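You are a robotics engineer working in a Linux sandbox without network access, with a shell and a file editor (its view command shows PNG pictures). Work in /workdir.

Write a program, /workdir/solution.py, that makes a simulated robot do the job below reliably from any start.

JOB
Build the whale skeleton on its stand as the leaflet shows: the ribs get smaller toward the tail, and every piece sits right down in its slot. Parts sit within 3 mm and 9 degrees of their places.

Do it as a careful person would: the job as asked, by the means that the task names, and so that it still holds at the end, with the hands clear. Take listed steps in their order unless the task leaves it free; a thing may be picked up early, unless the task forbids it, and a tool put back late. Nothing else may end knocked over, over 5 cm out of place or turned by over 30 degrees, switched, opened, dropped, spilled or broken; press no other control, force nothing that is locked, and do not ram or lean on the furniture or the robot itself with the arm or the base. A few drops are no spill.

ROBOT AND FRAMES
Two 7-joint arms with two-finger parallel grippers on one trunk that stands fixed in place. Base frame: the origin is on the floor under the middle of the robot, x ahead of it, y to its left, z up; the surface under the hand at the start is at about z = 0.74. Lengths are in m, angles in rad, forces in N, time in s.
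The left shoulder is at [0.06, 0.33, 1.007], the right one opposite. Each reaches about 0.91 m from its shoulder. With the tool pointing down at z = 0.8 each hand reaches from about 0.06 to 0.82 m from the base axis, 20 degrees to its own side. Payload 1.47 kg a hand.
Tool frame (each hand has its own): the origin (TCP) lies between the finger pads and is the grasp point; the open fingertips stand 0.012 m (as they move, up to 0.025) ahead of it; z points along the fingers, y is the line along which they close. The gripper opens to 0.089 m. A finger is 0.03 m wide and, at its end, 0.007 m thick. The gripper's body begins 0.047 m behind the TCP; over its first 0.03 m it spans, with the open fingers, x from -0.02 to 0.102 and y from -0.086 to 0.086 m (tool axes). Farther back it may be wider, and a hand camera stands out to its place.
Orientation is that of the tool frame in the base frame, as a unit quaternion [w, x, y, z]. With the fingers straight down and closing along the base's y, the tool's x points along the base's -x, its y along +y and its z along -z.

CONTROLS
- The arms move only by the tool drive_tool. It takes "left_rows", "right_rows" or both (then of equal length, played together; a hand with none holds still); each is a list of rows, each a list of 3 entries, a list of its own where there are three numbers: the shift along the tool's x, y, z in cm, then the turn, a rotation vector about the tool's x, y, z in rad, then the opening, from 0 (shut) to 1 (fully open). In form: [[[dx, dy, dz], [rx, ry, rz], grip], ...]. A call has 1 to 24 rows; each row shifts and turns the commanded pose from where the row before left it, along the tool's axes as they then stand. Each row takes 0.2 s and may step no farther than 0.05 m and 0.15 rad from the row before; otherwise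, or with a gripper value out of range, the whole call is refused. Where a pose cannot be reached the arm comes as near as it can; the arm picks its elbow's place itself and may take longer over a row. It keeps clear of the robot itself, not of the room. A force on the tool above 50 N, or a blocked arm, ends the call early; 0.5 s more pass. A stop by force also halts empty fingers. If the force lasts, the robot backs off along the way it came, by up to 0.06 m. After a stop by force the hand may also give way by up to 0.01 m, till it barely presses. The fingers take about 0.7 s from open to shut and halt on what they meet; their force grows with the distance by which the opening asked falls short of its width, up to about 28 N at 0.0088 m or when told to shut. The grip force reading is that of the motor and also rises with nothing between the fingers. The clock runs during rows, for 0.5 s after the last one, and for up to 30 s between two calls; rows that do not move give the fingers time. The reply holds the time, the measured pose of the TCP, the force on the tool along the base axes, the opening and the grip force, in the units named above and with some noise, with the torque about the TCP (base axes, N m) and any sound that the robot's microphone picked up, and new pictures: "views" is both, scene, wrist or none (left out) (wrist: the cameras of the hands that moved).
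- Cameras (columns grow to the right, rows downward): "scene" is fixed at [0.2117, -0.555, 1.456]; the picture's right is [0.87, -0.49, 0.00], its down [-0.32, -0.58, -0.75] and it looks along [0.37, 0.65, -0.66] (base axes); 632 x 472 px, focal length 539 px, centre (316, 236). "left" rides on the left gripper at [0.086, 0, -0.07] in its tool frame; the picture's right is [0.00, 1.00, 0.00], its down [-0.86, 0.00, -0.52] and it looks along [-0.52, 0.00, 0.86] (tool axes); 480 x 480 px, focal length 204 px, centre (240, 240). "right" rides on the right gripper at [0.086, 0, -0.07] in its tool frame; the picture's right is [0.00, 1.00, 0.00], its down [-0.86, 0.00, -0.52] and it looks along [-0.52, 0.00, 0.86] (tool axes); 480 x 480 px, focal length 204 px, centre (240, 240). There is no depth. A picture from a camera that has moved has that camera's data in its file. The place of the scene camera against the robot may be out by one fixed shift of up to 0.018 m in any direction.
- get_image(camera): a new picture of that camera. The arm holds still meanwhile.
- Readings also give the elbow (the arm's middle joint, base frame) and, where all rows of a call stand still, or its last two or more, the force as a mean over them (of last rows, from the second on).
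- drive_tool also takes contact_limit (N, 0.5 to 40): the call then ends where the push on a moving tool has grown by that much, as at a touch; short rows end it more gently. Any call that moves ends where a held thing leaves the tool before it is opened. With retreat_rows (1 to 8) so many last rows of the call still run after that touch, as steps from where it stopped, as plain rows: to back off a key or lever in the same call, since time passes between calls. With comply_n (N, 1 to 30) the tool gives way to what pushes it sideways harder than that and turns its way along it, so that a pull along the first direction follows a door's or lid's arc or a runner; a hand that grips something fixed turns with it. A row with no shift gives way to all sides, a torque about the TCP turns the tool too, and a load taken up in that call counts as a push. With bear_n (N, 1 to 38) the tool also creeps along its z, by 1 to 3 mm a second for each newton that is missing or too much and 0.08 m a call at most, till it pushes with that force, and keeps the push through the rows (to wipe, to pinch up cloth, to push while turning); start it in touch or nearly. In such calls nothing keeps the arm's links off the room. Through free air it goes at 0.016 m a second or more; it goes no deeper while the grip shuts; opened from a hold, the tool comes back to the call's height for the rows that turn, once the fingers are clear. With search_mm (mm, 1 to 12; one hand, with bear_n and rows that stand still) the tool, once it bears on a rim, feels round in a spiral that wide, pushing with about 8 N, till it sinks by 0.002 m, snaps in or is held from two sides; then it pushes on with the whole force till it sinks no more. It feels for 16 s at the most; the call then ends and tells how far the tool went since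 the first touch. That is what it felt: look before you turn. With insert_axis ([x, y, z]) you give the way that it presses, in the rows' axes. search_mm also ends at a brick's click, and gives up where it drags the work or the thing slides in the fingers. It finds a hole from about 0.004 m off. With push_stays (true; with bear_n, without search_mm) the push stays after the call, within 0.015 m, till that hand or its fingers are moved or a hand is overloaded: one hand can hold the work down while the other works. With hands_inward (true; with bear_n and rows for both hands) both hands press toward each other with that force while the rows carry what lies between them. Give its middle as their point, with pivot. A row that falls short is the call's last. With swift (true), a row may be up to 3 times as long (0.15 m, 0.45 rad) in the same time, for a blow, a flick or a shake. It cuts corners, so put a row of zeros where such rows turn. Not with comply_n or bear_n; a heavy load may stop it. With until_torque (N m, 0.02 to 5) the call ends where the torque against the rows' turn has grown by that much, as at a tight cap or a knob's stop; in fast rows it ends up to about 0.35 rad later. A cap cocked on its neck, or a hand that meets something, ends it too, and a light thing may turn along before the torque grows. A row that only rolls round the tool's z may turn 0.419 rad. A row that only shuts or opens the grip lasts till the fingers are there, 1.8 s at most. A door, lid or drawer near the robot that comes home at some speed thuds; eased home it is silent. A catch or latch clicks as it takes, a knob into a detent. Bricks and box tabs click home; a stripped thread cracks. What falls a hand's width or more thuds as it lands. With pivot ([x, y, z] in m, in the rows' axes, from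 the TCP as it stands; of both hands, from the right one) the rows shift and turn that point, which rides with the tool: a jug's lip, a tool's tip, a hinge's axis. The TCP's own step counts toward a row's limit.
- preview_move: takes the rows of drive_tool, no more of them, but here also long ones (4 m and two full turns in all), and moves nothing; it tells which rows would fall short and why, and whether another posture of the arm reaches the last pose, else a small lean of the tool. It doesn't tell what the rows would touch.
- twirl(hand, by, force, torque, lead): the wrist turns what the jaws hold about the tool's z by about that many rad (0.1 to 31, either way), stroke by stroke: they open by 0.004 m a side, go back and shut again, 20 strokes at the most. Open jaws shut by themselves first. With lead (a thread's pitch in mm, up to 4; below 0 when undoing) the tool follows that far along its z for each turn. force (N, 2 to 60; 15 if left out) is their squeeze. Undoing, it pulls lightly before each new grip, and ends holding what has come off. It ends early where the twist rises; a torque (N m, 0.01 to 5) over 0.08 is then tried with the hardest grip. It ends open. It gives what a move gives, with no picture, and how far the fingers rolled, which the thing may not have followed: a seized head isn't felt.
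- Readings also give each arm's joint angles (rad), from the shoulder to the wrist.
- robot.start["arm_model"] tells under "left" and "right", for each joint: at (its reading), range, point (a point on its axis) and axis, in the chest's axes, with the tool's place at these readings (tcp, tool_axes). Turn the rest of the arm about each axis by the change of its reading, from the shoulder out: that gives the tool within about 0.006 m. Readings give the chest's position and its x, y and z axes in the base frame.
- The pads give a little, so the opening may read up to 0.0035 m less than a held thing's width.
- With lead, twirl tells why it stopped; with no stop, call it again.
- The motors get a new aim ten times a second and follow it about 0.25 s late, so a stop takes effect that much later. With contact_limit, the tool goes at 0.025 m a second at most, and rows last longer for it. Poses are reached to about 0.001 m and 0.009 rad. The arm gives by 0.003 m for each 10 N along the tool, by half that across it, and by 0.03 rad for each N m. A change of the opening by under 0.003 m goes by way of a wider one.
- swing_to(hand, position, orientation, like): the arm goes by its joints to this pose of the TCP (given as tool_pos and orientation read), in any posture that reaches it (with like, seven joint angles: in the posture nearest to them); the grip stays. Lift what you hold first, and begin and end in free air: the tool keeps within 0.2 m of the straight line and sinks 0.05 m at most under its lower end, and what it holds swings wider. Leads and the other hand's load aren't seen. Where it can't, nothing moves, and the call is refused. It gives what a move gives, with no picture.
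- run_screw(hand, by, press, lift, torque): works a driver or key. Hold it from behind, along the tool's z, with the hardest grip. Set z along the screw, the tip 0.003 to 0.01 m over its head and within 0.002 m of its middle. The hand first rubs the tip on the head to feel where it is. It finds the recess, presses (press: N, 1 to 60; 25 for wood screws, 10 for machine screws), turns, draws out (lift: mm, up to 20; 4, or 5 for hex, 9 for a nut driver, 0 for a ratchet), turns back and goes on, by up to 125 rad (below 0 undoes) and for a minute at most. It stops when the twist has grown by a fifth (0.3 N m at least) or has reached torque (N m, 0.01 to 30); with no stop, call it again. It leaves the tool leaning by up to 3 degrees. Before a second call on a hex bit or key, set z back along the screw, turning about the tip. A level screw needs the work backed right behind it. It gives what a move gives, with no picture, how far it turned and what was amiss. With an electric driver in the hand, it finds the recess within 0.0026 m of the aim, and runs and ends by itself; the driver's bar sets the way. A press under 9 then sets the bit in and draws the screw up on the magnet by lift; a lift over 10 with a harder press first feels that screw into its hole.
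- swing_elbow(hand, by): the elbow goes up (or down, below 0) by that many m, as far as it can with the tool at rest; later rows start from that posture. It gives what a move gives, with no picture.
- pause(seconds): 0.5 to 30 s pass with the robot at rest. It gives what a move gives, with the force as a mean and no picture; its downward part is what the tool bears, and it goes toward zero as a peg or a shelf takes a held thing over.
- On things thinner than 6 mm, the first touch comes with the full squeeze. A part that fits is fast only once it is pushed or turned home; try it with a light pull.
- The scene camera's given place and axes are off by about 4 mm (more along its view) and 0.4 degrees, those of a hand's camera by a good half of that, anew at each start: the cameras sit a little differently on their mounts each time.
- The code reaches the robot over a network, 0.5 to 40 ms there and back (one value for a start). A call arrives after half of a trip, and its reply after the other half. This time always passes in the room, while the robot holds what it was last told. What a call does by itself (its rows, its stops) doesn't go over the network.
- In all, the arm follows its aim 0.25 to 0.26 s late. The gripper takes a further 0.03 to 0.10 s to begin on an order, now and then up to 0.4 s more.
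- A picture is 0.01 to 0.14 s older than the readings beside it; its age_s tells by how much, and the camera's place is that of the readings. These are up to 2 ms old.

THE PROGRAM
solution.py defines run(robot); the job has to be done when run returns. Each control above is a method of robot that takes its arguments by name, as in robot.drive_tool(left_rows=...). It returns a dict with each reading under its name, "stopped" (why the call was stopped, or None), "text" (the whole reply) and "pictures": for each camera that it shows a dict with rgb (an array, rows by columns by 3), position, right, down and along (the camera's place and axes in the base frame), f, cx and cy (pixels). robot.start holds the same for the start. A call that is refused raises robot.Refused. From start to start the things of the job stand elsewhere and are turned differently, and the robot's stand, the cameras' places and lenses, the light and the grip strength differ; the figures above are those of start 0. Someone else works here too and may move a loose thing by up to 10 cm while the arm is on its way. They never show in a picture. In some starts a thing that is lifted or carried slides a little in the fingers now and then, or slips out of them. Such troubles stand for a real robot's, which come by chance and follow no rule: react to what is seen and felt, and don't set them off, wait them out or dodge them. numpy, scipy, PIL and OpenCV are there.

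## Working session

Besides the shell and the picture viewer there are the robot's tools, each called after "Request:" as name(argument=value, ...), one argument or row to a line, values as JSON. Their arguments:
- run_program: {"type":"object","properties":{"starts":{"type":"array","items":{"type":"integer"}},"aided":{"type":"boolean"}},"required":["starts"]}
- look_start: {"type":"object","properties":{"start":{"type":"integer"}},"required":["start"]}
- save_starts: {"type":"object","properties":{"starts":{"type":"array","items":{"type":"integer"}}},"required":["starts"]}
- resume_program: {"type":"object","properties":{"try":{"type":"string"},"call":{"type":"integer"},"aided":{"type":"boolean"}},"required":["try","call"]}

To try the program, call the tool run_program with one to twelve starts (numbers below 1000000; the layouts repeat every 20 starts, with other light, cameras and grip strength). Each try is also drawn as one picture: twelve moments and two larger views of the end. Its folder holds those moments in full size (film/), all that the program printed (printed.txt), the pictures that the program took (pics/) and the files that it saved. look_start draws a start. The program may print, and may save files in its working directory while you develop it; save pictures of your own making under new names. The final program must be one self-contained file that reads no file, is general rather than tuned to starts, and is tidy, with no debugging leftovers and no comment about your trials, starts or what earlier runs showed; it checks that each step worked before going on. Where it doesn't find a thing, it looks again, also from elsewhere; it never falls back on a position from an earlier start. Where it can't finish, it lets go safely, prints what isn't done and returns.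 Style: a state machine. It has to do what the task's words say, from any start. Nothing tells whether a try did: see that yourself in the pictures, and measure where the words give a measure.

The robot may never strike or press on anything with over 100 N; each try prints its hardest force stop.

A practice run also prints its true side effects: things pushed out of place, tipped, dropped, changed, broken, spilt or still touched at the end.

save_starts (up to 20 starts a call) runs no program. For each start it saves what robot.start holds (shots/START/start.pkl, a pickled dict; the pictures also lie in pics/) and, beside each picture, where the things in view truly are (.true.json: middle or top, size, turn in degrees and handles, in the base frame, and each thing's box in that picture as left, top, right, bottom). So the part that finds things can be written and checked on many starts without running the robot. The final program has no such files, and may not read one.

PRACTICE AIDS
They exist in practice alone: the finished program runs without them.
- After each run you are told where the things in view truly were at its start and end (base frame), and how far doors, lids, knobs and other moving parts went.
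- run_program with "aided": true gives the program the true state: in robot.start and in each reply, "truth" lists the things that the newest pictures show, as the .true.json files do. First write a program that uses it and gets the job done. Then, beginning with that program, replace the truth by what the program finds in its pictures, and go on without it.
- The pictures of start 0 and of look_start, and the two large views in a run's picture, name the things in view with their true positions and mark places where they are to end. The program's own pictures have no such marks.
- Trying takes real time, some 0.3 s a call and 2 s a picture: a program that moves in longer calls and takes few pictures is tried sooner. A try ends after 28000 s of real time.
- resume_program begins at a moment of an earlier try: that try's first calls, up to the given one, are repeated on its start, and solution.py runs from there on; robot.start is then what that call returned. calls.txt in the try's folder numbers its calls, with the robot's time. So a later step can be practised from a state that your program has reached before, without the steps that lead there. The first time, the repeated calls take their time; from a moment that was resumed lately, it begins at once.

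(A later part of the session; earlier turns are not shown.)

View /workdir/runs/013_start3/film.png

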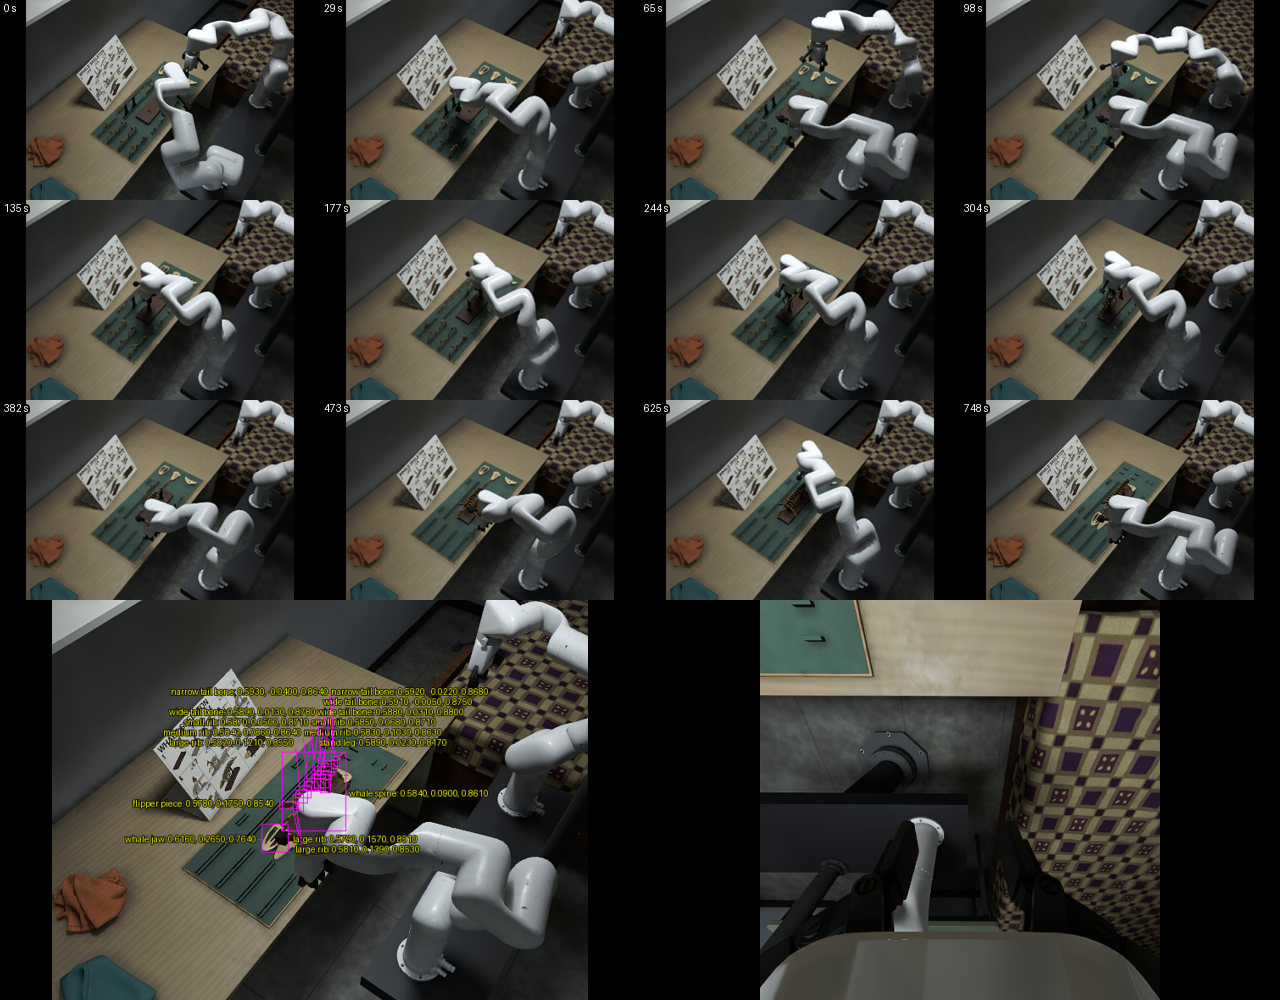

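```bash
cd /workdir; ls; ls src dev tmp runs; wc -l src/* dev/*; cat src/a_head.py src/b_geom.py src/c_kit.py
```

```text
dev
pics
runs
shots
solution.py
src
start0
tmp
dev:
blind.py
exp1.py
exp2.py
kin0.py
layout.py
lib0.py
load.py
recorder.py
t_err.py
t_plan.py

runs:
002_start1
003_start6
004_start6
005_start4
006_start4
007_start4
008_start4
009_start4
010_start4
011_start4
012_start4
013_start3
013_start7

src:
a_head.py
b_geom.py
c_kit.py
d_hand.py
e_arm.py
f_plan.py

tmp:
a.png
a1.py
a2.py
a3.py
a4.py
a5.py
a6.py
a7.py
a8.py
a9.py
b.png
b1.pkl
b1.py
c.png
fit0.py
g1.py
g2.py
k.py
k1.py
s1.png
s2.png
sc0.png
sc12.png
sc18.png
sc6.png
u.py
   11 src/a_head.py
   68 src/b_geom.py
  223 src/c_kit.py
   46 src/d_hand.py
  145 src/e_arm.py
  183 src/f_plan.py
  104 dev/blind.py
   11 dev/exp1.py
   40 dev/exp2.py
   26 dev/kin0.py
   16 dev/layout.py
   72 dev/lib0.py
   26 dev/load.py
   21 dev/recorder.py
   13 dev/t_err.py
   22 dev/t_plan.py
 1027 total
"""Builds the whale skeleton on its stand.

Lengths are in mm, angles in degrees unless a name says otherwise, and poses are 4 x 4 matrices.
"""
import itertools

import cv2
import numpy as np
from scipy.spatial import cKDTree
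from scipy.spatial.transform import Rotation


# ---------------------------------------------------------------- poses

UP = np.array([0.0, 0.0, 1.0])


def frame(origin=(0, 0, 0), axes=np.eye(3)):
    pose = np.eye(4)
    pose[:3, :3] = axes
    pose[:3, 3] = origin
    return pose


def shift(x=0.0, y=0.0, z=0.0):
    return frame((x, y, z))


def turn(axis, degrees):
    return frame(axes=Rotation.from_euler(axis, degrees, degrees=True).as_matrix())


def invert(pose):
    return frame(-pose[:3, :3].T @ pose[:3, 3], pose[:3, :3].T)


def transform(pose, points):
    return points @ pose[:3, :3].T + pose[:3, 3]


def unit(vectors):
    return vectors / np.maximum(np.linalg.norm(vectors, axis=-1, keepdims=True), 1e-12)


def nudged(pose, step):
    """The pose shifted by step[:3] and turned by step[3:] (rad) along its own axes."""
    return pose @ frame(step[:3], Rotation.from_rotvec(step[3:]).as_matrix())


def offset(start, end):
    """The step that nudges start to end."""
    relative = invert(start) @ end
    return np.r_[relative[:3, 3], Rotation.from_matrix(relative[:3, :3]).as_rotvec()]


def apart(start, end):
    """Distance and angle between two poses."""
    step = offset(start, end)
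    return np.linalg.norm(step[:3]), np.degrees(np.linalg.norm(step[3:]))


def raised(pose, height):
    return shift(z=height) @ pose


def subdivide(poses, length, angle):
    """The poses after the first, with more in between so that no step exceeds length or angle."""
    steps = []
    for start, end in zip(poses, poses[1:]):
        distance, degrees = apart(start, end)
        count = max(1, int(np.ceil(max(distance / length, degrees / angle) - 1e-6)))
        steps += [nudged(start, offset(start, end) * k / count) for k in range(1, count + 1)]
    return steps


def pointing_down(position, yaw):
    """A tool pose with the fingers down and the camera toward the compass angle yaw."""
    return frame(position) @ turn('z', yaw) @ turn('x', 180)


# ---------------------------------------------------------------- the kit

def cross2(a, b):
    return a[..., 0] * b[..., 1] - a[..., 1] * b[..., 0]


def mirrored(half):
    return half + [(-x, y) for x, y in half[::-1] if x]


def rectangle(half_x, half_y, y=0.0):
    return [(-half_x, y - half_y), (half_x, y - half_y), (half_x, y + half_y), (-half_x, y + half_y)]


class Plate:
    """An outline in the x-y plane, with holes, drawn out along z."""

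    def __init__(self, loops, bottom=-2.5, top=2.5):
        self.bottom, self.top = bottom, top
        loops = [np.array(loop, float) for loop in loops]
        loops = [loop if (cross2(loop, np.roll(loop, -1, 0)).sum() > 0) == (k == 0) else loop[::-1]
                 for k, loop in enumerate(loops)]
        self.starts = np.vstack(loops)
        self.ends = np.vstack([np.roll(loop, -1, 0) for loop in loops])
        self.before = np.vstack([np.roll(loop, 1, 0) for loop in loops])

    def edges(self):
        """Start and end of each edge, and the outward normals of the two faces that meet there."""
        def at(points, z):
            return np.c_[points, np.full(len(points), z)]

        side = np.cross(unit(at(self.ends - self.starts, 0)), UP)
        previous = np.cross(unit(at(self.starts - self.before, 0)), UP)
        up = np.tile(UP, (len(side), 1))
        return np.hstack([
            [at(self.starts, self.top), at(self.ends, self.top), up, side],
            [at(self.starts, self.bottom), at(self.ends, self.bottom), -up, side],
            [at(self.starts, self.bottom), at(self.starts, self.top), side, previous]])

    def covers(self, points):
        """Whether x-y points lie on the plate."""
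        start, along = self.starts, self.ends - self.starts
        x, y = points[:, :1], points[:, 1:2]
        straddles = (start[:, 1] > y) != (self.ends[:, 1] > y)
        ahead = (along[:, 0] * (y - start[:, 1]) - (x - start[:, 0]) * along[:, 1]) * along[:, 1] > 0
        return (straddles & ahead).sum(axis=1) % 2 == 1

    def blocks(self, points, eye):
        """Whether the plate lies between the points and the eye."""
        sight = eye - points
        sight[:, 2] = np.where(np.abs(sight[:, 2]) < 1e-6, 1e-6, sight[:, 2])
        enter, leave = np.sort((np.array([[self.bottom], [self.top]]) - points[:, 2]) / sight[:, 2], axis=0)
        enter, leave = np.maximum(enter, 0.4 / np.linalg.norm(sight, axis=1)), np.minimum(leave, 1)
        first = points[:, :2] + enter[:, None] * sight[:, :2]
        run = (leave - enter)[:, None] * sight[:, :2]
        near = ((leave > enter) & (np.minimum(first, first + run) < self.starts.max(axis=0)).all(axis=1)
                & (np.maximum(first, first + run) > self.starts.min(axis=0)).all(axis=1))
        first, run, along = first[near], run[near][:, None], self.ends - self.starts
        to_edge = self.starts - first[:, None]
        divisor = cross2(run, along) + 1e-12
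        on_run, on_edge = cross2(to_edge, along) / divisor, cross2(to_edge, run) / divisor
        crosses = ((on_run > 0) & (on_run < 1) & (on_edge >= 0) & (on_edge <= 1)).any(axis=1)
        near[near] = crosses | self.covers(first)
        return near

    def rim(self, spacing):
        """Points along the outline, and the outward normals there."""
        along = self.ends - self.starts
        counts = np.ceil(np.linalg.norm(along, axis=1) / spacing).astype(int)
        edge = np.repeat(np.arange(len(along)), counts)
        share = np.concatenate([np.arange(count) / count for count in counts])
        return self.starts[edge] + share[:, None] * along[edge], unit(along[edge, ::-1] * [1, -1])

    def inside(self, spacing):
        low, high = self.starts.min(axis=0) + spacing / 2, self.starts.max(axis=0)
        grid = np.mgrid[low[0]:high[0]:spacing, low[1]:high[1]:spacing].reshape(2, -1).T
        return grid[self.covers(grid)]

    def surface(self):
        outline = np.vstack([self.rim(3.0)[0], self.inside(5.0)])
        return np.vstack([np.c_[outline, np.full(len(outline), z)] for z in (self.bottom, self.top)])


class Hold:
    """Two opposite faces to pinch: a rectangle in the x-z plane of a frame whose y is the closing line.

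    The frame's z is the way that the fingers best come from; aside is the best place for the
    rectangle's middle along the pads, toward the camera.
    """

    def __init__(self, middle, closing, approach, width, half_size, aside=0.0, cost=0.0):
        closing, approach = unit(np.array(closing, float)), np.array(approach, float)
        self.frame = frame(middle, np.array([np.cross(closing, approach), closing, approach]).T)
        self.width, self.aside, self.cost = width, aside, cost
        x, z = half_size
        self.patch = np.mgrid[0.5 - x:x, 0:1, 0.5 - z:z].reshape(3, -1).T


class Kind:
    """One shape of piece. All are cut from 5 mm sheet; z is across the sheet."""

    def __init__(self, name, plates, holds=(), depth=0.0, reversible=True, dark=False):
        self.name, self.plates, self.holds = name, plates, holds
        self.depth = depth  # how far it goes down from the first possible touch to its seat
        self.dark = dark
        self.twins = [np.eye(4), turn('y', 180)] if reversible else [np.eye(4)]
        self.edges = np.hstack([plate.edges() for plate in plates])
        self.surface = np.vstack([plate.surface() for plate in plates])
        self.middle = np.append(plates[0].inside(1.0).mean(axis=0), 0)
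        self.radius = np.linalg.norm(self.surface - self.middle, axis=1).max()


def cross_piece(name, wing, tab):
    """A piece that straddles the spine; its origin is the top of its notch."""
    half = [(2.8, 0), (2.8, -11.5), (4, -14), (9, -14)] + wing + [(6, 9), (6, tab - 4), (3, tab)]
    hold = Hold((0, (tab + 7) / 2, 0), (1, 0, 0), (0, -1, 0), 12, (2.5, (tab - 15) / 2), aside=8)
    return Kind(name, [Plate([mirrored(half)])], [hold], depth=24)


def notch_place(number):
    """Where the floor of one of the spine's notches is, counted from the head."""
    along = 90 - 18 * number
    return along, back_height(along) - 10


def back_height(along):
    return 29.8 - 14 * (along / 126) ** 2


def spine_outline():
    """x runs toward the head from midway between the legs, y up from the underside."""
    outline = [(-185.5, -1), (-185.5, -7.4), (-175.3, -15), (-125, -15), (-72, 0)]
    for x in (-63, 63):
        outline += [(x + dx, y) for dx, y in mirrored([(4, 0), (2.8, 2.4), (2.8, 8)])[::-1]]
    outline += [(72.5, 0), (120, -15), (175, -15), (194.5, -5.5), (194.5, -1)]
    outline += [(143 + dx, y) for dx, y in mirrored([(25, -1), (25, 9.2), (23.2, 11), (10, 11), (10, 21.2), (8.2, 23)])]
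    outline += [(106, -1), (101, back_height(101))]
    for number in range(13):
        x, floor = notch_place(number)
        front, rear = back_height(x + 4), back_height(x - 4)
        outline += [(x + 4, front), (x + 2.8, front - 2.4), (x + 2.8, floor),
                    (x - 2.8, floor), (x - 2.8, rear - 2.4), (x - 4, rear)]
    outline += [(-135, back_height(-135)), (-142.3, -1)]
    return outline + [(-164 + dx, y) for dx, y in mirrored([(8, -1), (8, 6.2), (6.2, 8)])]


BASE_HEIGHT = 22.0
RAIL_HEIGHT = 10.0
BASE = Kind('base', [Plate([rectangle(50, 140), rectangle(12.3, 2.8, 63), rectangle(12.3, 2.8, -63)], -BASE_HEIGHT, 0)])
LEG = Kind('leg', [Plate([mirrored([(10.8, -12), (12, -10.8), (12, 0), (20, 0), (20, 4), (10, 37), (10, 103),
                                    (4, 103), (2.8, 100.6), (2.8, 91)])])],
           [Hold((0, 87, 0), (0, 0, 1), (0, -1, 0), 5, (10, 14)),
            Hold((0, 87, 0), (1, 0, 0), (0, -1, 0), 20, (2.5, 14), cost=1)], depth=12, dark=True)
SPINE = Kind('spine', [Plate([spine_outline()])],
             [Hold((x, 15, 0), (0, 0, 1), (0, -1, 0), 5, (16, 11), cost=abs(x - 6) / 40) for x in (6, -24, 36)]
             + [Hold((0, 15, 0), (0, 1, 0), (0, 0, z), 29.8, (14, 2.5), cost=1) for z in (1, -1)],
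             depth=20, reversible=False)
LARGE_RIB = cross_piece('large rib', [(10.3, -0.4), (18.9, -0.9), (28.4, -14), (31, -37), (24.8, -66), (31, -66),
                                      (37, -37.3), (34.1, -11.6), (22.1, 5), (8, 6)], 30)
MEDIUM_RIB = cross_piece('medium rib', [(10.2, -0.4), (15.2, -0.8), (22.8, -9.3), (25, -27), (20, -50), (26, -50),
                                        (31, -27.3), (28.5, -6.8), (18.3, 5), (8, 6)], 30)
SMALL_RIB = cross_piece('small rib', [(10.2, -0.4), (11.6, -1), (17.4, -5.4), (19, -17), (15.2, -34), (21.3, -34),
                                      (25, -17.5), (23, -1.3), (14.8, 5.1), (8, 6)], 30)
FLIPPERS = cross_piece('flipper piece', [(9.7, -7.2), (22, -10), (36, -30), (60, -50), (74, -50), (50, -16),
                                         (26, 2), (8, 5.6)], 26)
WIDE_BONE = cross_piece('wide tail bone', [(9.8, -6.2), (22, -4), (22, 1), (9.8, 3.1)], 32)
NARROW_BONE = cross_piece('narrow tail bone', [(9.8, -5), (12, -4), (12, 1), (10.6, 1.4)], 24)
FLUKE = Kind('fluke', [Plate([mirrored([(8, 18), (24, 8), (43, -12), (50, -28), (28, -20), (8, -20), (0, -14)]),
                              rectangle(2.8, 8.3)])],
             [Hold((side * 21.1, -2.3, 0), (side * 0.098, 0.995, 0), (0, 0, z), 37.8, (16, 2.5))
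              for side in (1, -1) for z in (1, -1)], depth=9)
JAW_WINDOW = [(8, 44), (17, 30), (22, 6), (21, -22), (8, -22)]
JAW = Kind('jaw', [Plate([mirrored([(0, 62), (11, 56), (22, 36), (28, 8), (28, -18), (21, -34)]),
                          rectangle(2.8, 25.3), JAW_WINDOW, [(-x, y) for x, y in JAW_WINDOW]])],
           [Hold((0, -5, 0), (1, 0, 0), (0, 0, z), 56, (13, 2.5), aside=-4) for z in (1, -1)], depth=24)
SKULL = Kind('skull', [Plate([mirrored([(0, 62), (7, 56), (16, 26), (19, 0), (27, -6), (27, -20), (12, -30)]),
                              rectangle(2.8, 10.3)]),
                       Plate([mirrored([(0, 28), (10, 14), (16, -12), (10, -28)]), rectangle(2.8, 10.3)], 2.5, 7.5)],
             [Hold((0, -13, 0), (1, 0, 0), (0, 0, -1), 54, (7, 2.5))], depth=12, reversible=False)
FLAT_KINDS = (FLUKE, JAW, SKULL)

# The base's frame has its origin in the middle of the top, with y toward the whale's head.
ACROSS = turn('x', 90)
ALONG = turn('z', 90) @ ACROSS


class Step:
    """A piece to set: its kind and its seat, on the base or on the spine."""

    def __init__(self, name, kind, seat):
        self.name, self.kind, self.seat = name, kind, seat
        self.on_spine = kind not in (LEG, SPINE)


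def leaflet_steps():
    def in_notch(kind, number):
        return Step(f'{kind.name} in notch {number + 1}', kind,
                    invert(ALONG) @ shift(0, *notch_place(number)) @ ACROSS)

    def on_post(kind, along, height):
        return Step(kind.name, kind, invert(ALONG) @ shift(0, along, height + 2.5))

    ribs = [LARGE_RIB] * 3 + [MEDIUM_RIB] * 2 + [SMALL_RIB] * 2
    bones = [WIDE_BONE] * 3 + [NARROW_BONE] * 2
    return ([Step('front leg', LEG, shift(y=63) @ ACROSS), Step('rear leg', LEG, shift(y=-63) @ ACROSS),
             Step('spine', SPINE, shift(z=83) @ ALONG)]
            + [in_notch(kind, number) for number, kind in enumerate(ribs, 1)] + [in_notch(FLIPPERS, 0)]
            + [in_notch(kind, number) for number, kind in enumerate(bones, 8)]
            + [on_post(FLUKE, -164, -1), on_post(JAW, 143, -1), on_post(SKULL, 143, 11)])


class Piece:
    """A thing on the mat, with its pose in the robot's frame as last seen."""

    def __init__(self, kind, pose):
        self.kind, self.pose = kind, pose
        self.step = None  # the step whose seat it sits in

    @property
    def middle(self):
        return transform(self.pose, self.kind.middle)
```

```bash
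cd /workdir; cat src/d_hand.py src/e_arm.py
```

```text
# ---------------------------------------------------------------- the hand's shape

CAMERA_PLACE = np.array([86.0, 0.0, -70.0])
PAD_HALF_WIDTH = 16.0


def fingertip(opening):
    """How far the fingertips stand ahead of the tool's origin."""
    return -25.2 + np.sqrt(50 ** 2 - (opening / 2 - 11) ** 2)


def hand_boxes(inner, outer=None):
    """Low and high corners of boxes round the hand, as the fingers move between two openings."""
    outer = inner if outer is None else outer
    tip = fingertip(np.clip(22, inner, outer))
    near, far = inner / 2, outer / 2
    finger = [(-12.5, near, -17, 12.5, far + 7, tip), (-15, near, -17, 15, far + 7, tip - 1.2),
              (-16, near, -17, 16, far + 7, tip - 3), (-9, near, -17, 9, far + 13, tip - 9),
              (-15, near, -30, 15, far + 24, -17), (-15, near, -45, 15, min(far + 38, 86), -30),
              (-15, near, -85, 15, min(far + 50, 86), -45)]
    other = [(x0, -y1, z0, x1, -y0, z1) for x0, y0, z0, x1, y1, z1 in finger]
    body = [(-37, -55, -190, 37, 55, -42), (-55, -16, -115, -33, 16, -75), (33, -14, -130, 103, 14, -66),
            (-70, -70, -300, 70, 70, -190)]
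    return np.array(finger + other + body, float).reshape(-1, 2, 3)


def box_corners(boxes):
    picks = np.array(list(itertools.product((0, 1), repeat=3)))
    return boxes[:, picks, np.arange(3)]


def free_advance(tool, boxes, points, margin):
    """How far the hand can go on along its z before it comes within margin of a point."""
    local = transform(invert(tool), points)
    local = local[(np.abs(local[:, :2]) < 110).all(axis=1) & (local[:, 2] < 80)][:, None]
    within = ((local[..., :2] > boxes[:, 0, :2] - margin) & (local[..., :2] < boxes[:, 1, :2] + margin)).all(axis=2)
    within &= local[..., 2] > boxes[:, 0, 2]
    return (local[..., 2] - boxes[:, 1, 2] - margin)[within].min(initial=50.0)


def hand_touches(tool, boxes, points, margin):
    local = transform(invert(tool), points)
    local = local[(np.abs(local[:, :2]) < 110 + margin).all(axis=1) & (local[:, 2] < 26 + margin)][:, None]
    return ((local > boxes[:, 0] - margin) & (local < boxes[:, 1] + margin)).all(axis=2).any()


# ---------------------------------------------------------------- arms

class Chain:
    """The kinematics of one arm, for many postures at once."""

    ELBOW_STRAIGHT = 0.47  # rad; the controller stretches the arm no farther
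    JOINT_MARGIN = 0.08

    def __init__(self, start, side):
        model = start['arm_model'][side]
        self.chest = frame(np.array(start['chest position']) * 1000, np.array(start['chest axes']).T)
        self.rest = np.array(model['at'])
        self.points = np.array(model['point']) * 1000
        self.axes = unit(np.array(model['axis']))
        self.tool = frame(np.array(model['tcp']) * 1000, np.array(model['tool_axes']).T)
        self.low, self.high = (np.array(model['range']) + [self.JOINT_MARGIN, -self.JOINT_MARGIN]).T
        self.low[3] = self.ELBOW_STRAIGHT
        self.shoulder = transform(self.chest, self.points[0])

    def forward(self, postures):
        """Tool poses, and a point and the direction of each joint's axis."""
        count = len(postures)
        link = np.tile(self.chest, (count, 1, 1))
        points, axes = np.empty((2, count, 7, 3))
        for k, (point, axis) in enumerate(zip(self.points, self.axes)):
            points[:, k] = link[:, :3, :3] @ point + link[:, :3, 3]
            axes[:, k] = link[:, :3, :3] @ axis
            angle = (postures[:, k] - self.rest[k])[:, None, None]
            cross = np.cross(np.eye(3), axis)
            joint = np.tile(np.eye(4), (count, 1, 1))
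            joint[:, :3, :3] += np.sin(angle) * cross + (1 - np.cos(angle)) * (cross @ cross)
            joint[:, :3, 3] = point - joint[:, :3, :3] @ point
            link = link @ joint
        return link @ self.tool, points, axes

    def solve(self, poses):
        """Elbow-up postures for the poses, and which of them are reached."""
        poses = np.asarray(poses)
        wrist = poses[:, :3, 3] - 200 * poses[:, :3, 2] - self.shoulder
        postures = np.tile([0, 0.3, 0, 1.7, 0, 1.1, 0], (len(poses), 1))
        postures[:, 0] = np.arctan2(wrist[:, 1], wrist[:, 0]) * np.sign(self.axes[0, 2])
        for count in range(30):
            tool, points, axes = self.forward(postures)
            twist = Rotation.from_matrix(poses[:, :3, :3] @ tool[:, :3, :3].swapaxes(1, 2)).as_rotvec()
            if count == 0:
                postures[:, 6] = np.sum(twist * axes[:, 6], axis=1)
                continue
            error = np.c_[(poses[:, :3, 3] - tool[:, :3, 3]) / 300, twist, -0.05 * postures[:, 2] * (count < 24)]
            if count > 8 and np.abs(error[:, :6]).max() < 2e-4:
                break
            jacobian = np.zeros((len(poses), 7, 7))
            jacobian[:, :3] = np.cross(axes, tool[:, None, :3, 3] - points).swapaxes(1, 2) / 300
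            jacobian[:, 3:6] = axes.swapaxes(1, 2)
            jacobian[:, 6, 2] = 0.05
            normal = jacobian.swapaxes(1, 2) @ jacobian + 2e-4 * np.eye(7)
            step = np.linalg.solve(normal, jacobian.swapaxes(1, 2) @ error[..., None])[..., 0]
            postures += step / np.maximum(1, np.abs(step).max(axis=1, keepdims=True) / 0.4)
            postures[:, 6] = (postures[:, 6] + np.pi) % (2 * np.pi) - np.pi
            postures[:, :6] = np.clip(postures[:, :6], self.low[:6], self.high[:6])
        reached = (np.abs(error[:, :6]).max(axis=1) < 2e-3) & (np.abs(postures[:, 6]) < self.high[6])
        return postures, reached

    def can_follow(self, poses):
        """Whether the arm goes through all poses without a change of posture."""
        postures, reached = self.solve(poses)
        return reached.all() and np.abs(np.diff(postures, axis=0)).max(initial=0) < 1.0


class Setback(Exception):
    """A step did not work; the machine goes on in the state named."""

    def __init__(self, state, reason):
        super().__init__(reason)
        self.state = state


class Arm:
    """One arm with its gripper and camera."""

    FULL_OPENING = 89.0
    MAX_ROWS = 24

    def __init__(self, robot, side):
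        self.robot, self.side = robot, side
        self.chain = Chain(robot.start, side)
        self.mount = np.zeros(7)
        self.read(robot.start)
        self.aim = self.pose
        self.opening = self.FULL_OPENING

    def read(self, reply):
        w, x, y, z = reply[self.side + '_orientation']
        axes = Rotation.from_quat([x, y, z, w]).as_matrix()
        self.pose = frame(np.array(reply[self.side + '_tool_pos']) * 1000, axes)
        self.width = reply[self.side + '_gripper_width'] * 1000
        self.posture = np.array(reply[self.side + '_joint angles'])

    def drive(self, poses, **options):
        """One call with a row for each pose. Tells how it ended: done, touch, lost or blocked."""
        rows = []
        for start, end in zip([self.aim] + poses, poses):
            step = offset(start, end)
            rows.append([(step[:3] / 10).tolist(), step[3:].tolist(), self.opening / self.FULL_OPENING])
        reply = self.robot.drive_tool(**{self.side + '_rows': rows}, **options)
        self.read(reply)
        stop = reply['stopped'] or ''
        if 'as much as was asked' in stop:
            line = [self.aim] + subdivide([self.aim] + poses, 0.2, 0.5)
            self.aim = min(line, key=lambda pose: sum(apart(pose, self.pose)))
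            return 'touch'
        if not stop and 'out of reach' not in reply['text'] and max(apart(poses[-1], self.pose)) < 6:
            self.aim = poses[-1]
            return 'done'
        self.aim = self.pose
        return 'lost' if 'left the tool' in stop else 'blocked'

    def follow(self, poses, step=25, **options):
        """Goes through the poses in straight lines, by at most step a row."""
        rows = subdivide([self.aim] + list(poses), step, 7.5)
        rows.append(rows[-1])
        for first in range(0, len(rows), self.MAX_ROWS):
            ending = self.drive(rows[first:first + self.MAX_ROWS], **options)
            if ending != 'done':
                return ending
        return 'done'

    def set_opening(self, opening):
        self.opening = float(np.clip(opening, 0, self.FULL_OPENING))
        return self.drive([self.aim])

    def swing(self, pose):
        """Goes by the joints to the elbow-up posture for the pose, if the controller finds a way."""
        x, y, z, w = Rotation.from_matrix(pose[:3, :3]).as_quat()
        posture = self.chain.solve([pose])[0][0]
        try:
            reply = self.robot.swing_to(hand=self.side, position=(pose[:3, 3] / 1000).tolist(),
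                                        orientation=[w, x, y, z], like=posture.tolist())
        except self.robot.Refused:
            return False
        self.read(reply)
        arrived = not reply['stopped'] and max(apart(pose, self.pose)) < 8
        self.aim = pose if arrived else self.pose
        return arrived
```

```bash
cd /workdir; cat src/f_plan.py
```

```text
# ---------------------------------------------------------------- room to move

class Space:
    """What the hands must keep clear of: points on things, the mat, and whatever stands round the mat."""

    def __init__(self, mat, half_size, points):
        self.mat, self.half_size, self.points = mat, half_size, points
        self.tree = cKDTree(points)
        self.open_side = unit(transform(invert(mat), np.zeros(3))[:2])

    def height_over_mat(self, points):
        return points[..., 2].min() - self.mat[2, 3]

    def strays(self, points):
        """Whether a point leaves a funnel that opens upward from the mat, except toward the robot."""
        local = transform(invert(self.mat), points)
        beyond = np.abs(local[:, :2]) - self.half_size - 50 - 0.45 * local[:, 2:]
        return ((beyond > 0) & (np.sign(local[:, :2]) * self.open_side < 0.7)).any()

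    def fits(self, tool, boxes, margin, held=None):
        """Whether there is room for the hand, and for the points of what it holds."""
        corners = transform(tool, box_corners(boxes).reshape(-1, 3))
        if self.height_over_mat(corners) < margin or self.strays(corners):
            return False
        if held is not None:
            points = transform(tool, held)
            if self.height_over_mat(points) < margin or self.tree.query(points, distance_upper_bound=margin)[0].min() < margin:
                return False
        return not hand_touches(tool, boxes, self.points, margin)

    def free_advance(self, tool, boxes, margin):
        corners = transform(tool, box_corners(boxes))
        to_mat = (self.height_over_mat(corners) - 0.8) / max(-tool[2, 2], 0.05)
        return min(to_mat, free_advance(tool, boxes, self.points, margin))


def lean(tool):
    return np.degrees(np.arccos(np.clip(-tool[2, 2], -1, 1)))


def lean_and_yaw(tool):
    """Splits a tool's orientation into a yaw about the vertical and a lean (rotation vector) after it."""
    leaning = unit(np.cross(-UP, tool[:3, 2])) * np.radians(lean(tool))
    upright = Rotation.from_rotvec(-leaning).as_matrix() @ tool[:3, :3]
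    return leaning, np.degrees(np.arctan2(upright[1, 0], upright[0, 0]))


def crossing(start, end, long_way):
    """Poses on the straight line between two, with the yaw going the short or the long way round."""
    (first_lean, first_yaw), (last_lean, last_yaw) = lean_and_yaw(start), lean_and_yaw(end)
    swing = (last_yaw - first_yaw + 180) % 360 - 180
    swing -= long_way * np.copysign(360, swing)
    line = end[:3, 3] - start[:3, 3]
    count = 2 + int(max(np.linalg.norm(line) / 20, abs(swing) / 7, np.linalg.norm(last_lean - first_lean) / 0.1))
    return [frame(start[:3, 3] + share * line,
                  Rotation.from_rotvec(first_lean + share * (last_lean - first_lean)).as_matrix())
            @ pointing_down((0, 0, 0), first_yaw + share * swing) for share in np.linspace(0, 1, count)]


def find_route(space, chain, start, end, opening, held=None):
    """The lowest free way from start to end, as up, across and down; None if there is none."""
    boxes = hand_boxes(opening)

    def over(pose, height, inward):
        rise = height - pose[2, 3]
        toward_shoulder = unit((chain.shoulder - pose[:3, 3]) * [1, 1, 0])
        return frame(rise * UP + inward * min(1, rise / 60) * toward_shoulder) @ pose

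    def is_free(poses, margin):
        return all(space.fits(pose, boxes, margin, held) for pose in poses)

    floor = max(start[2, 3], end[2, 3])
    for extra, inward in itertools.product((0, 15, 30, 50, 75, 105, 140, 180), (0, 45, 100)):
        first, last = over(start, floor + extra, inward), over(end, floor + extra, inward)
        up, down = subdivide([start, first], 12, 5), subdivide([end, last], 12, 5)[::-1]
        if not is_free([first, last], 8) or not is_free(up + down, 2):
            continue
        for long_way in (False, True):
            across = crossing(first, last, long_way)
            if chain.can_follow([start] + up + across + down + [end]):
                if is_free(across, 8):
                    return across + [end]
                break
    return None


# ---------------------------------------------------------------- grasps

LIFT = 20.0   # straight up, out of the rails
HOVER = 50.0  # back along the fingers, before a grasp
ABOVE = 8.0   # over the first possible touch, before a piece goes in
EASE = 6.0    # how much wider than the piece the fingers open to let go


class Grasp:
    """A way to take a piece and to set it down: the tool's pose in the piece's frame, and the piece's goal."""

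    def __init__(self, hold, tool, opening, goal, cost):
        self.width, self.tool, self.opening, self.goal, self.cost = hold.width, tool, opening, goal, cost
        self.arm = None


def list_grasps(space, piece, goals, depth):
    """All grasps that have room both where the piece is and at one of the goals, the best first."""
    grasps = []
    leans = (0, 15, -15, 30, -30, 45, -45, 60, -60, 75, -75, 90, -90)
    for hold, degrees, half_turn in itertools.product(piece.kind.holds, leans, (0, 180)):
        turned = hold.frame @ turn('y', degrees) @ turn('z', half_turn)
        if lean(piece.pose @ turned) > 70:
            continue
        patch = transform(invert(turned) @ hold.frame, hold.patch)
        squeezed = hand_boxes(hold.width + 1.5)
        releasing = hand_boxes(hold.width, hold.width + EASE)
        for aside, play in itertools.product(hold.aside + np.array([0, -4, 4, -8, -12, -16, -20]), (14, 7)):
            tool = turned @ shift(-aside, 0, -fingertip(hold.width))
            opening = hold.width + play
            advance = min(patch[:, 2].max() + (6 if piece.kind in FLAT_KINDS else 0.5),
                          free_advance(tool, squeezed[:14], piece.kind.surface, 0.1) + 1.0,
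                          free_advance(tool, squeezed[14:], piece.kind.surface, 3.0),
                          space.free_advance(piece.pose @ tool, hand_boxes(hold.width, opening), 1.5))
            for goal in goals:
                if lean(goal @ tool) > 95:
                    continue
                reach = min(advance, space.free_advance(goal @ tool, releasing, 1.0))
                area = np.sum((patch[:, 2] < reach) & (np.abs(patch[:, 0] + aside) < PAD_HALF_WIDTH - 1))
                if area < 14 or reach < patch[:, 2].min() + 2.5:
                    continue
                cost = (hold.cost + np.log(len(patch) / area) + abs(aside - hold.aside) / 20 + (14 - play) / 20
                        + (lean(piece.pose @ tool) / 50) ** 2 + (lean(goal @ tool) / 50) ** 2
                        + 0.05 * max(0, patch[:, 2].max() + 6 - reach))
                grasps.append(Grasp(hold, tool @ shift(z=reach), opening, goal, cost))
    return sorted(grasps, key=lambda grasp: grasp.cost)


def choose_grasp(space, arms, piece, goals, depth):
    """The best grasp with which one arm can fetch the piece and bring it to a goal; None if there is none."""
    grasps = list_grasps(space, piece, goals, depth)
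    if not grasps:
        return None
    options = []
    for arm in arms:
        takes = [piece.pose @ grasp.tool for grasp in grasps]
        puts = [grasp.goal @ grasp.tool for grasp in grasps]
        stations = takes + puts + [pose @ shift(z=-HOVER) for pose in takes] + [raised(pose, depth + 25) for pose in puts]
        postures, reached = arm.chain.solve(stations)
        postures = postures.reshape(4, len(grasps), 7)
        strain = 0.1 * np.abs(postures[0, :, 6] - postures[1, :, 6]) + 0.3 * np.maximum(0, 1.0 - postures[..., 3]).sum(axis=0)
        options += [(grasps[k].cost + strain[k], k, arm) for k in np.flatnonzero(reached.reshape(4, -1).all(axis=0))]
    for _, k, arm in sorted(options, key=lambda option: option[0])[:25]:
        grasp = grasps[k]
        take, put = piece.pose @ grasp.tool, grasp.goal @ grasp.tool
        boxes = hand_boxes(grasp.width, grasp.width + EASE)
        held = transform(invert(grasp.tool), piece.kind.surface[::3])
        if (all(space.fits(raised(put, height), boxes, 0.5) for height in np.arange(0, depth + 30, 8))
                and find_route(space, arm.chain, raised(take, LIFT), raised(put, depth + ABOVE), grasp.width, held)):
            grasp.arm = arm
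            return grasp
    return None


# ---------------------------------------------------------------- places to look from

CLEAR_SIGHT = np.array([-0.326, 0.0, 0.945])  # tool axes; the middle of what the fingers leave of the picture


def find_lookout(space, arm, eye, target, pitches=(0, -15, 15, -30, 30)):
    """A route to a tool pose that has the camera at eye and the target well in sight; None if there is none."""
    sight = unit(np.asarray(target, float) - eye)
    poses = [pointing_down(eye, yaw) @ turn('y', pitch) @ shift(*-CAMERA_PLACE)
             for yaw in range(0, 360, 15) for pitch in pitches]
    postures, reached = arm.chain.solve(poses)
    aside = np.degrees(np.arccos(np.clip([sight @ pose[:3, :3] @ CLEAR_SIGHT for pose in poses], -1, 1)))
    costs = ((aside / 15) ** 2 + (np.array([lean(pose) for pose in poses]) / 20) ** 2
             + 0.25 * np.abs(postures[:, 6] - arm.posture[6]) + np.maximum(0, np.abs(postures[:, 6]) - 2.7))
    boxes = hand_boxes(arm.opening)
    usable = [k for k in np.argsort(costs) if reached[k] and aside[k] < 28 and space.fits(poses[k], boxes, 10)]
    for k in usable[:4]:
        route = find_route(space, arm.chain, arm.aim, poses[k], arm.opening)
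        if route:
            return route
    return None
```

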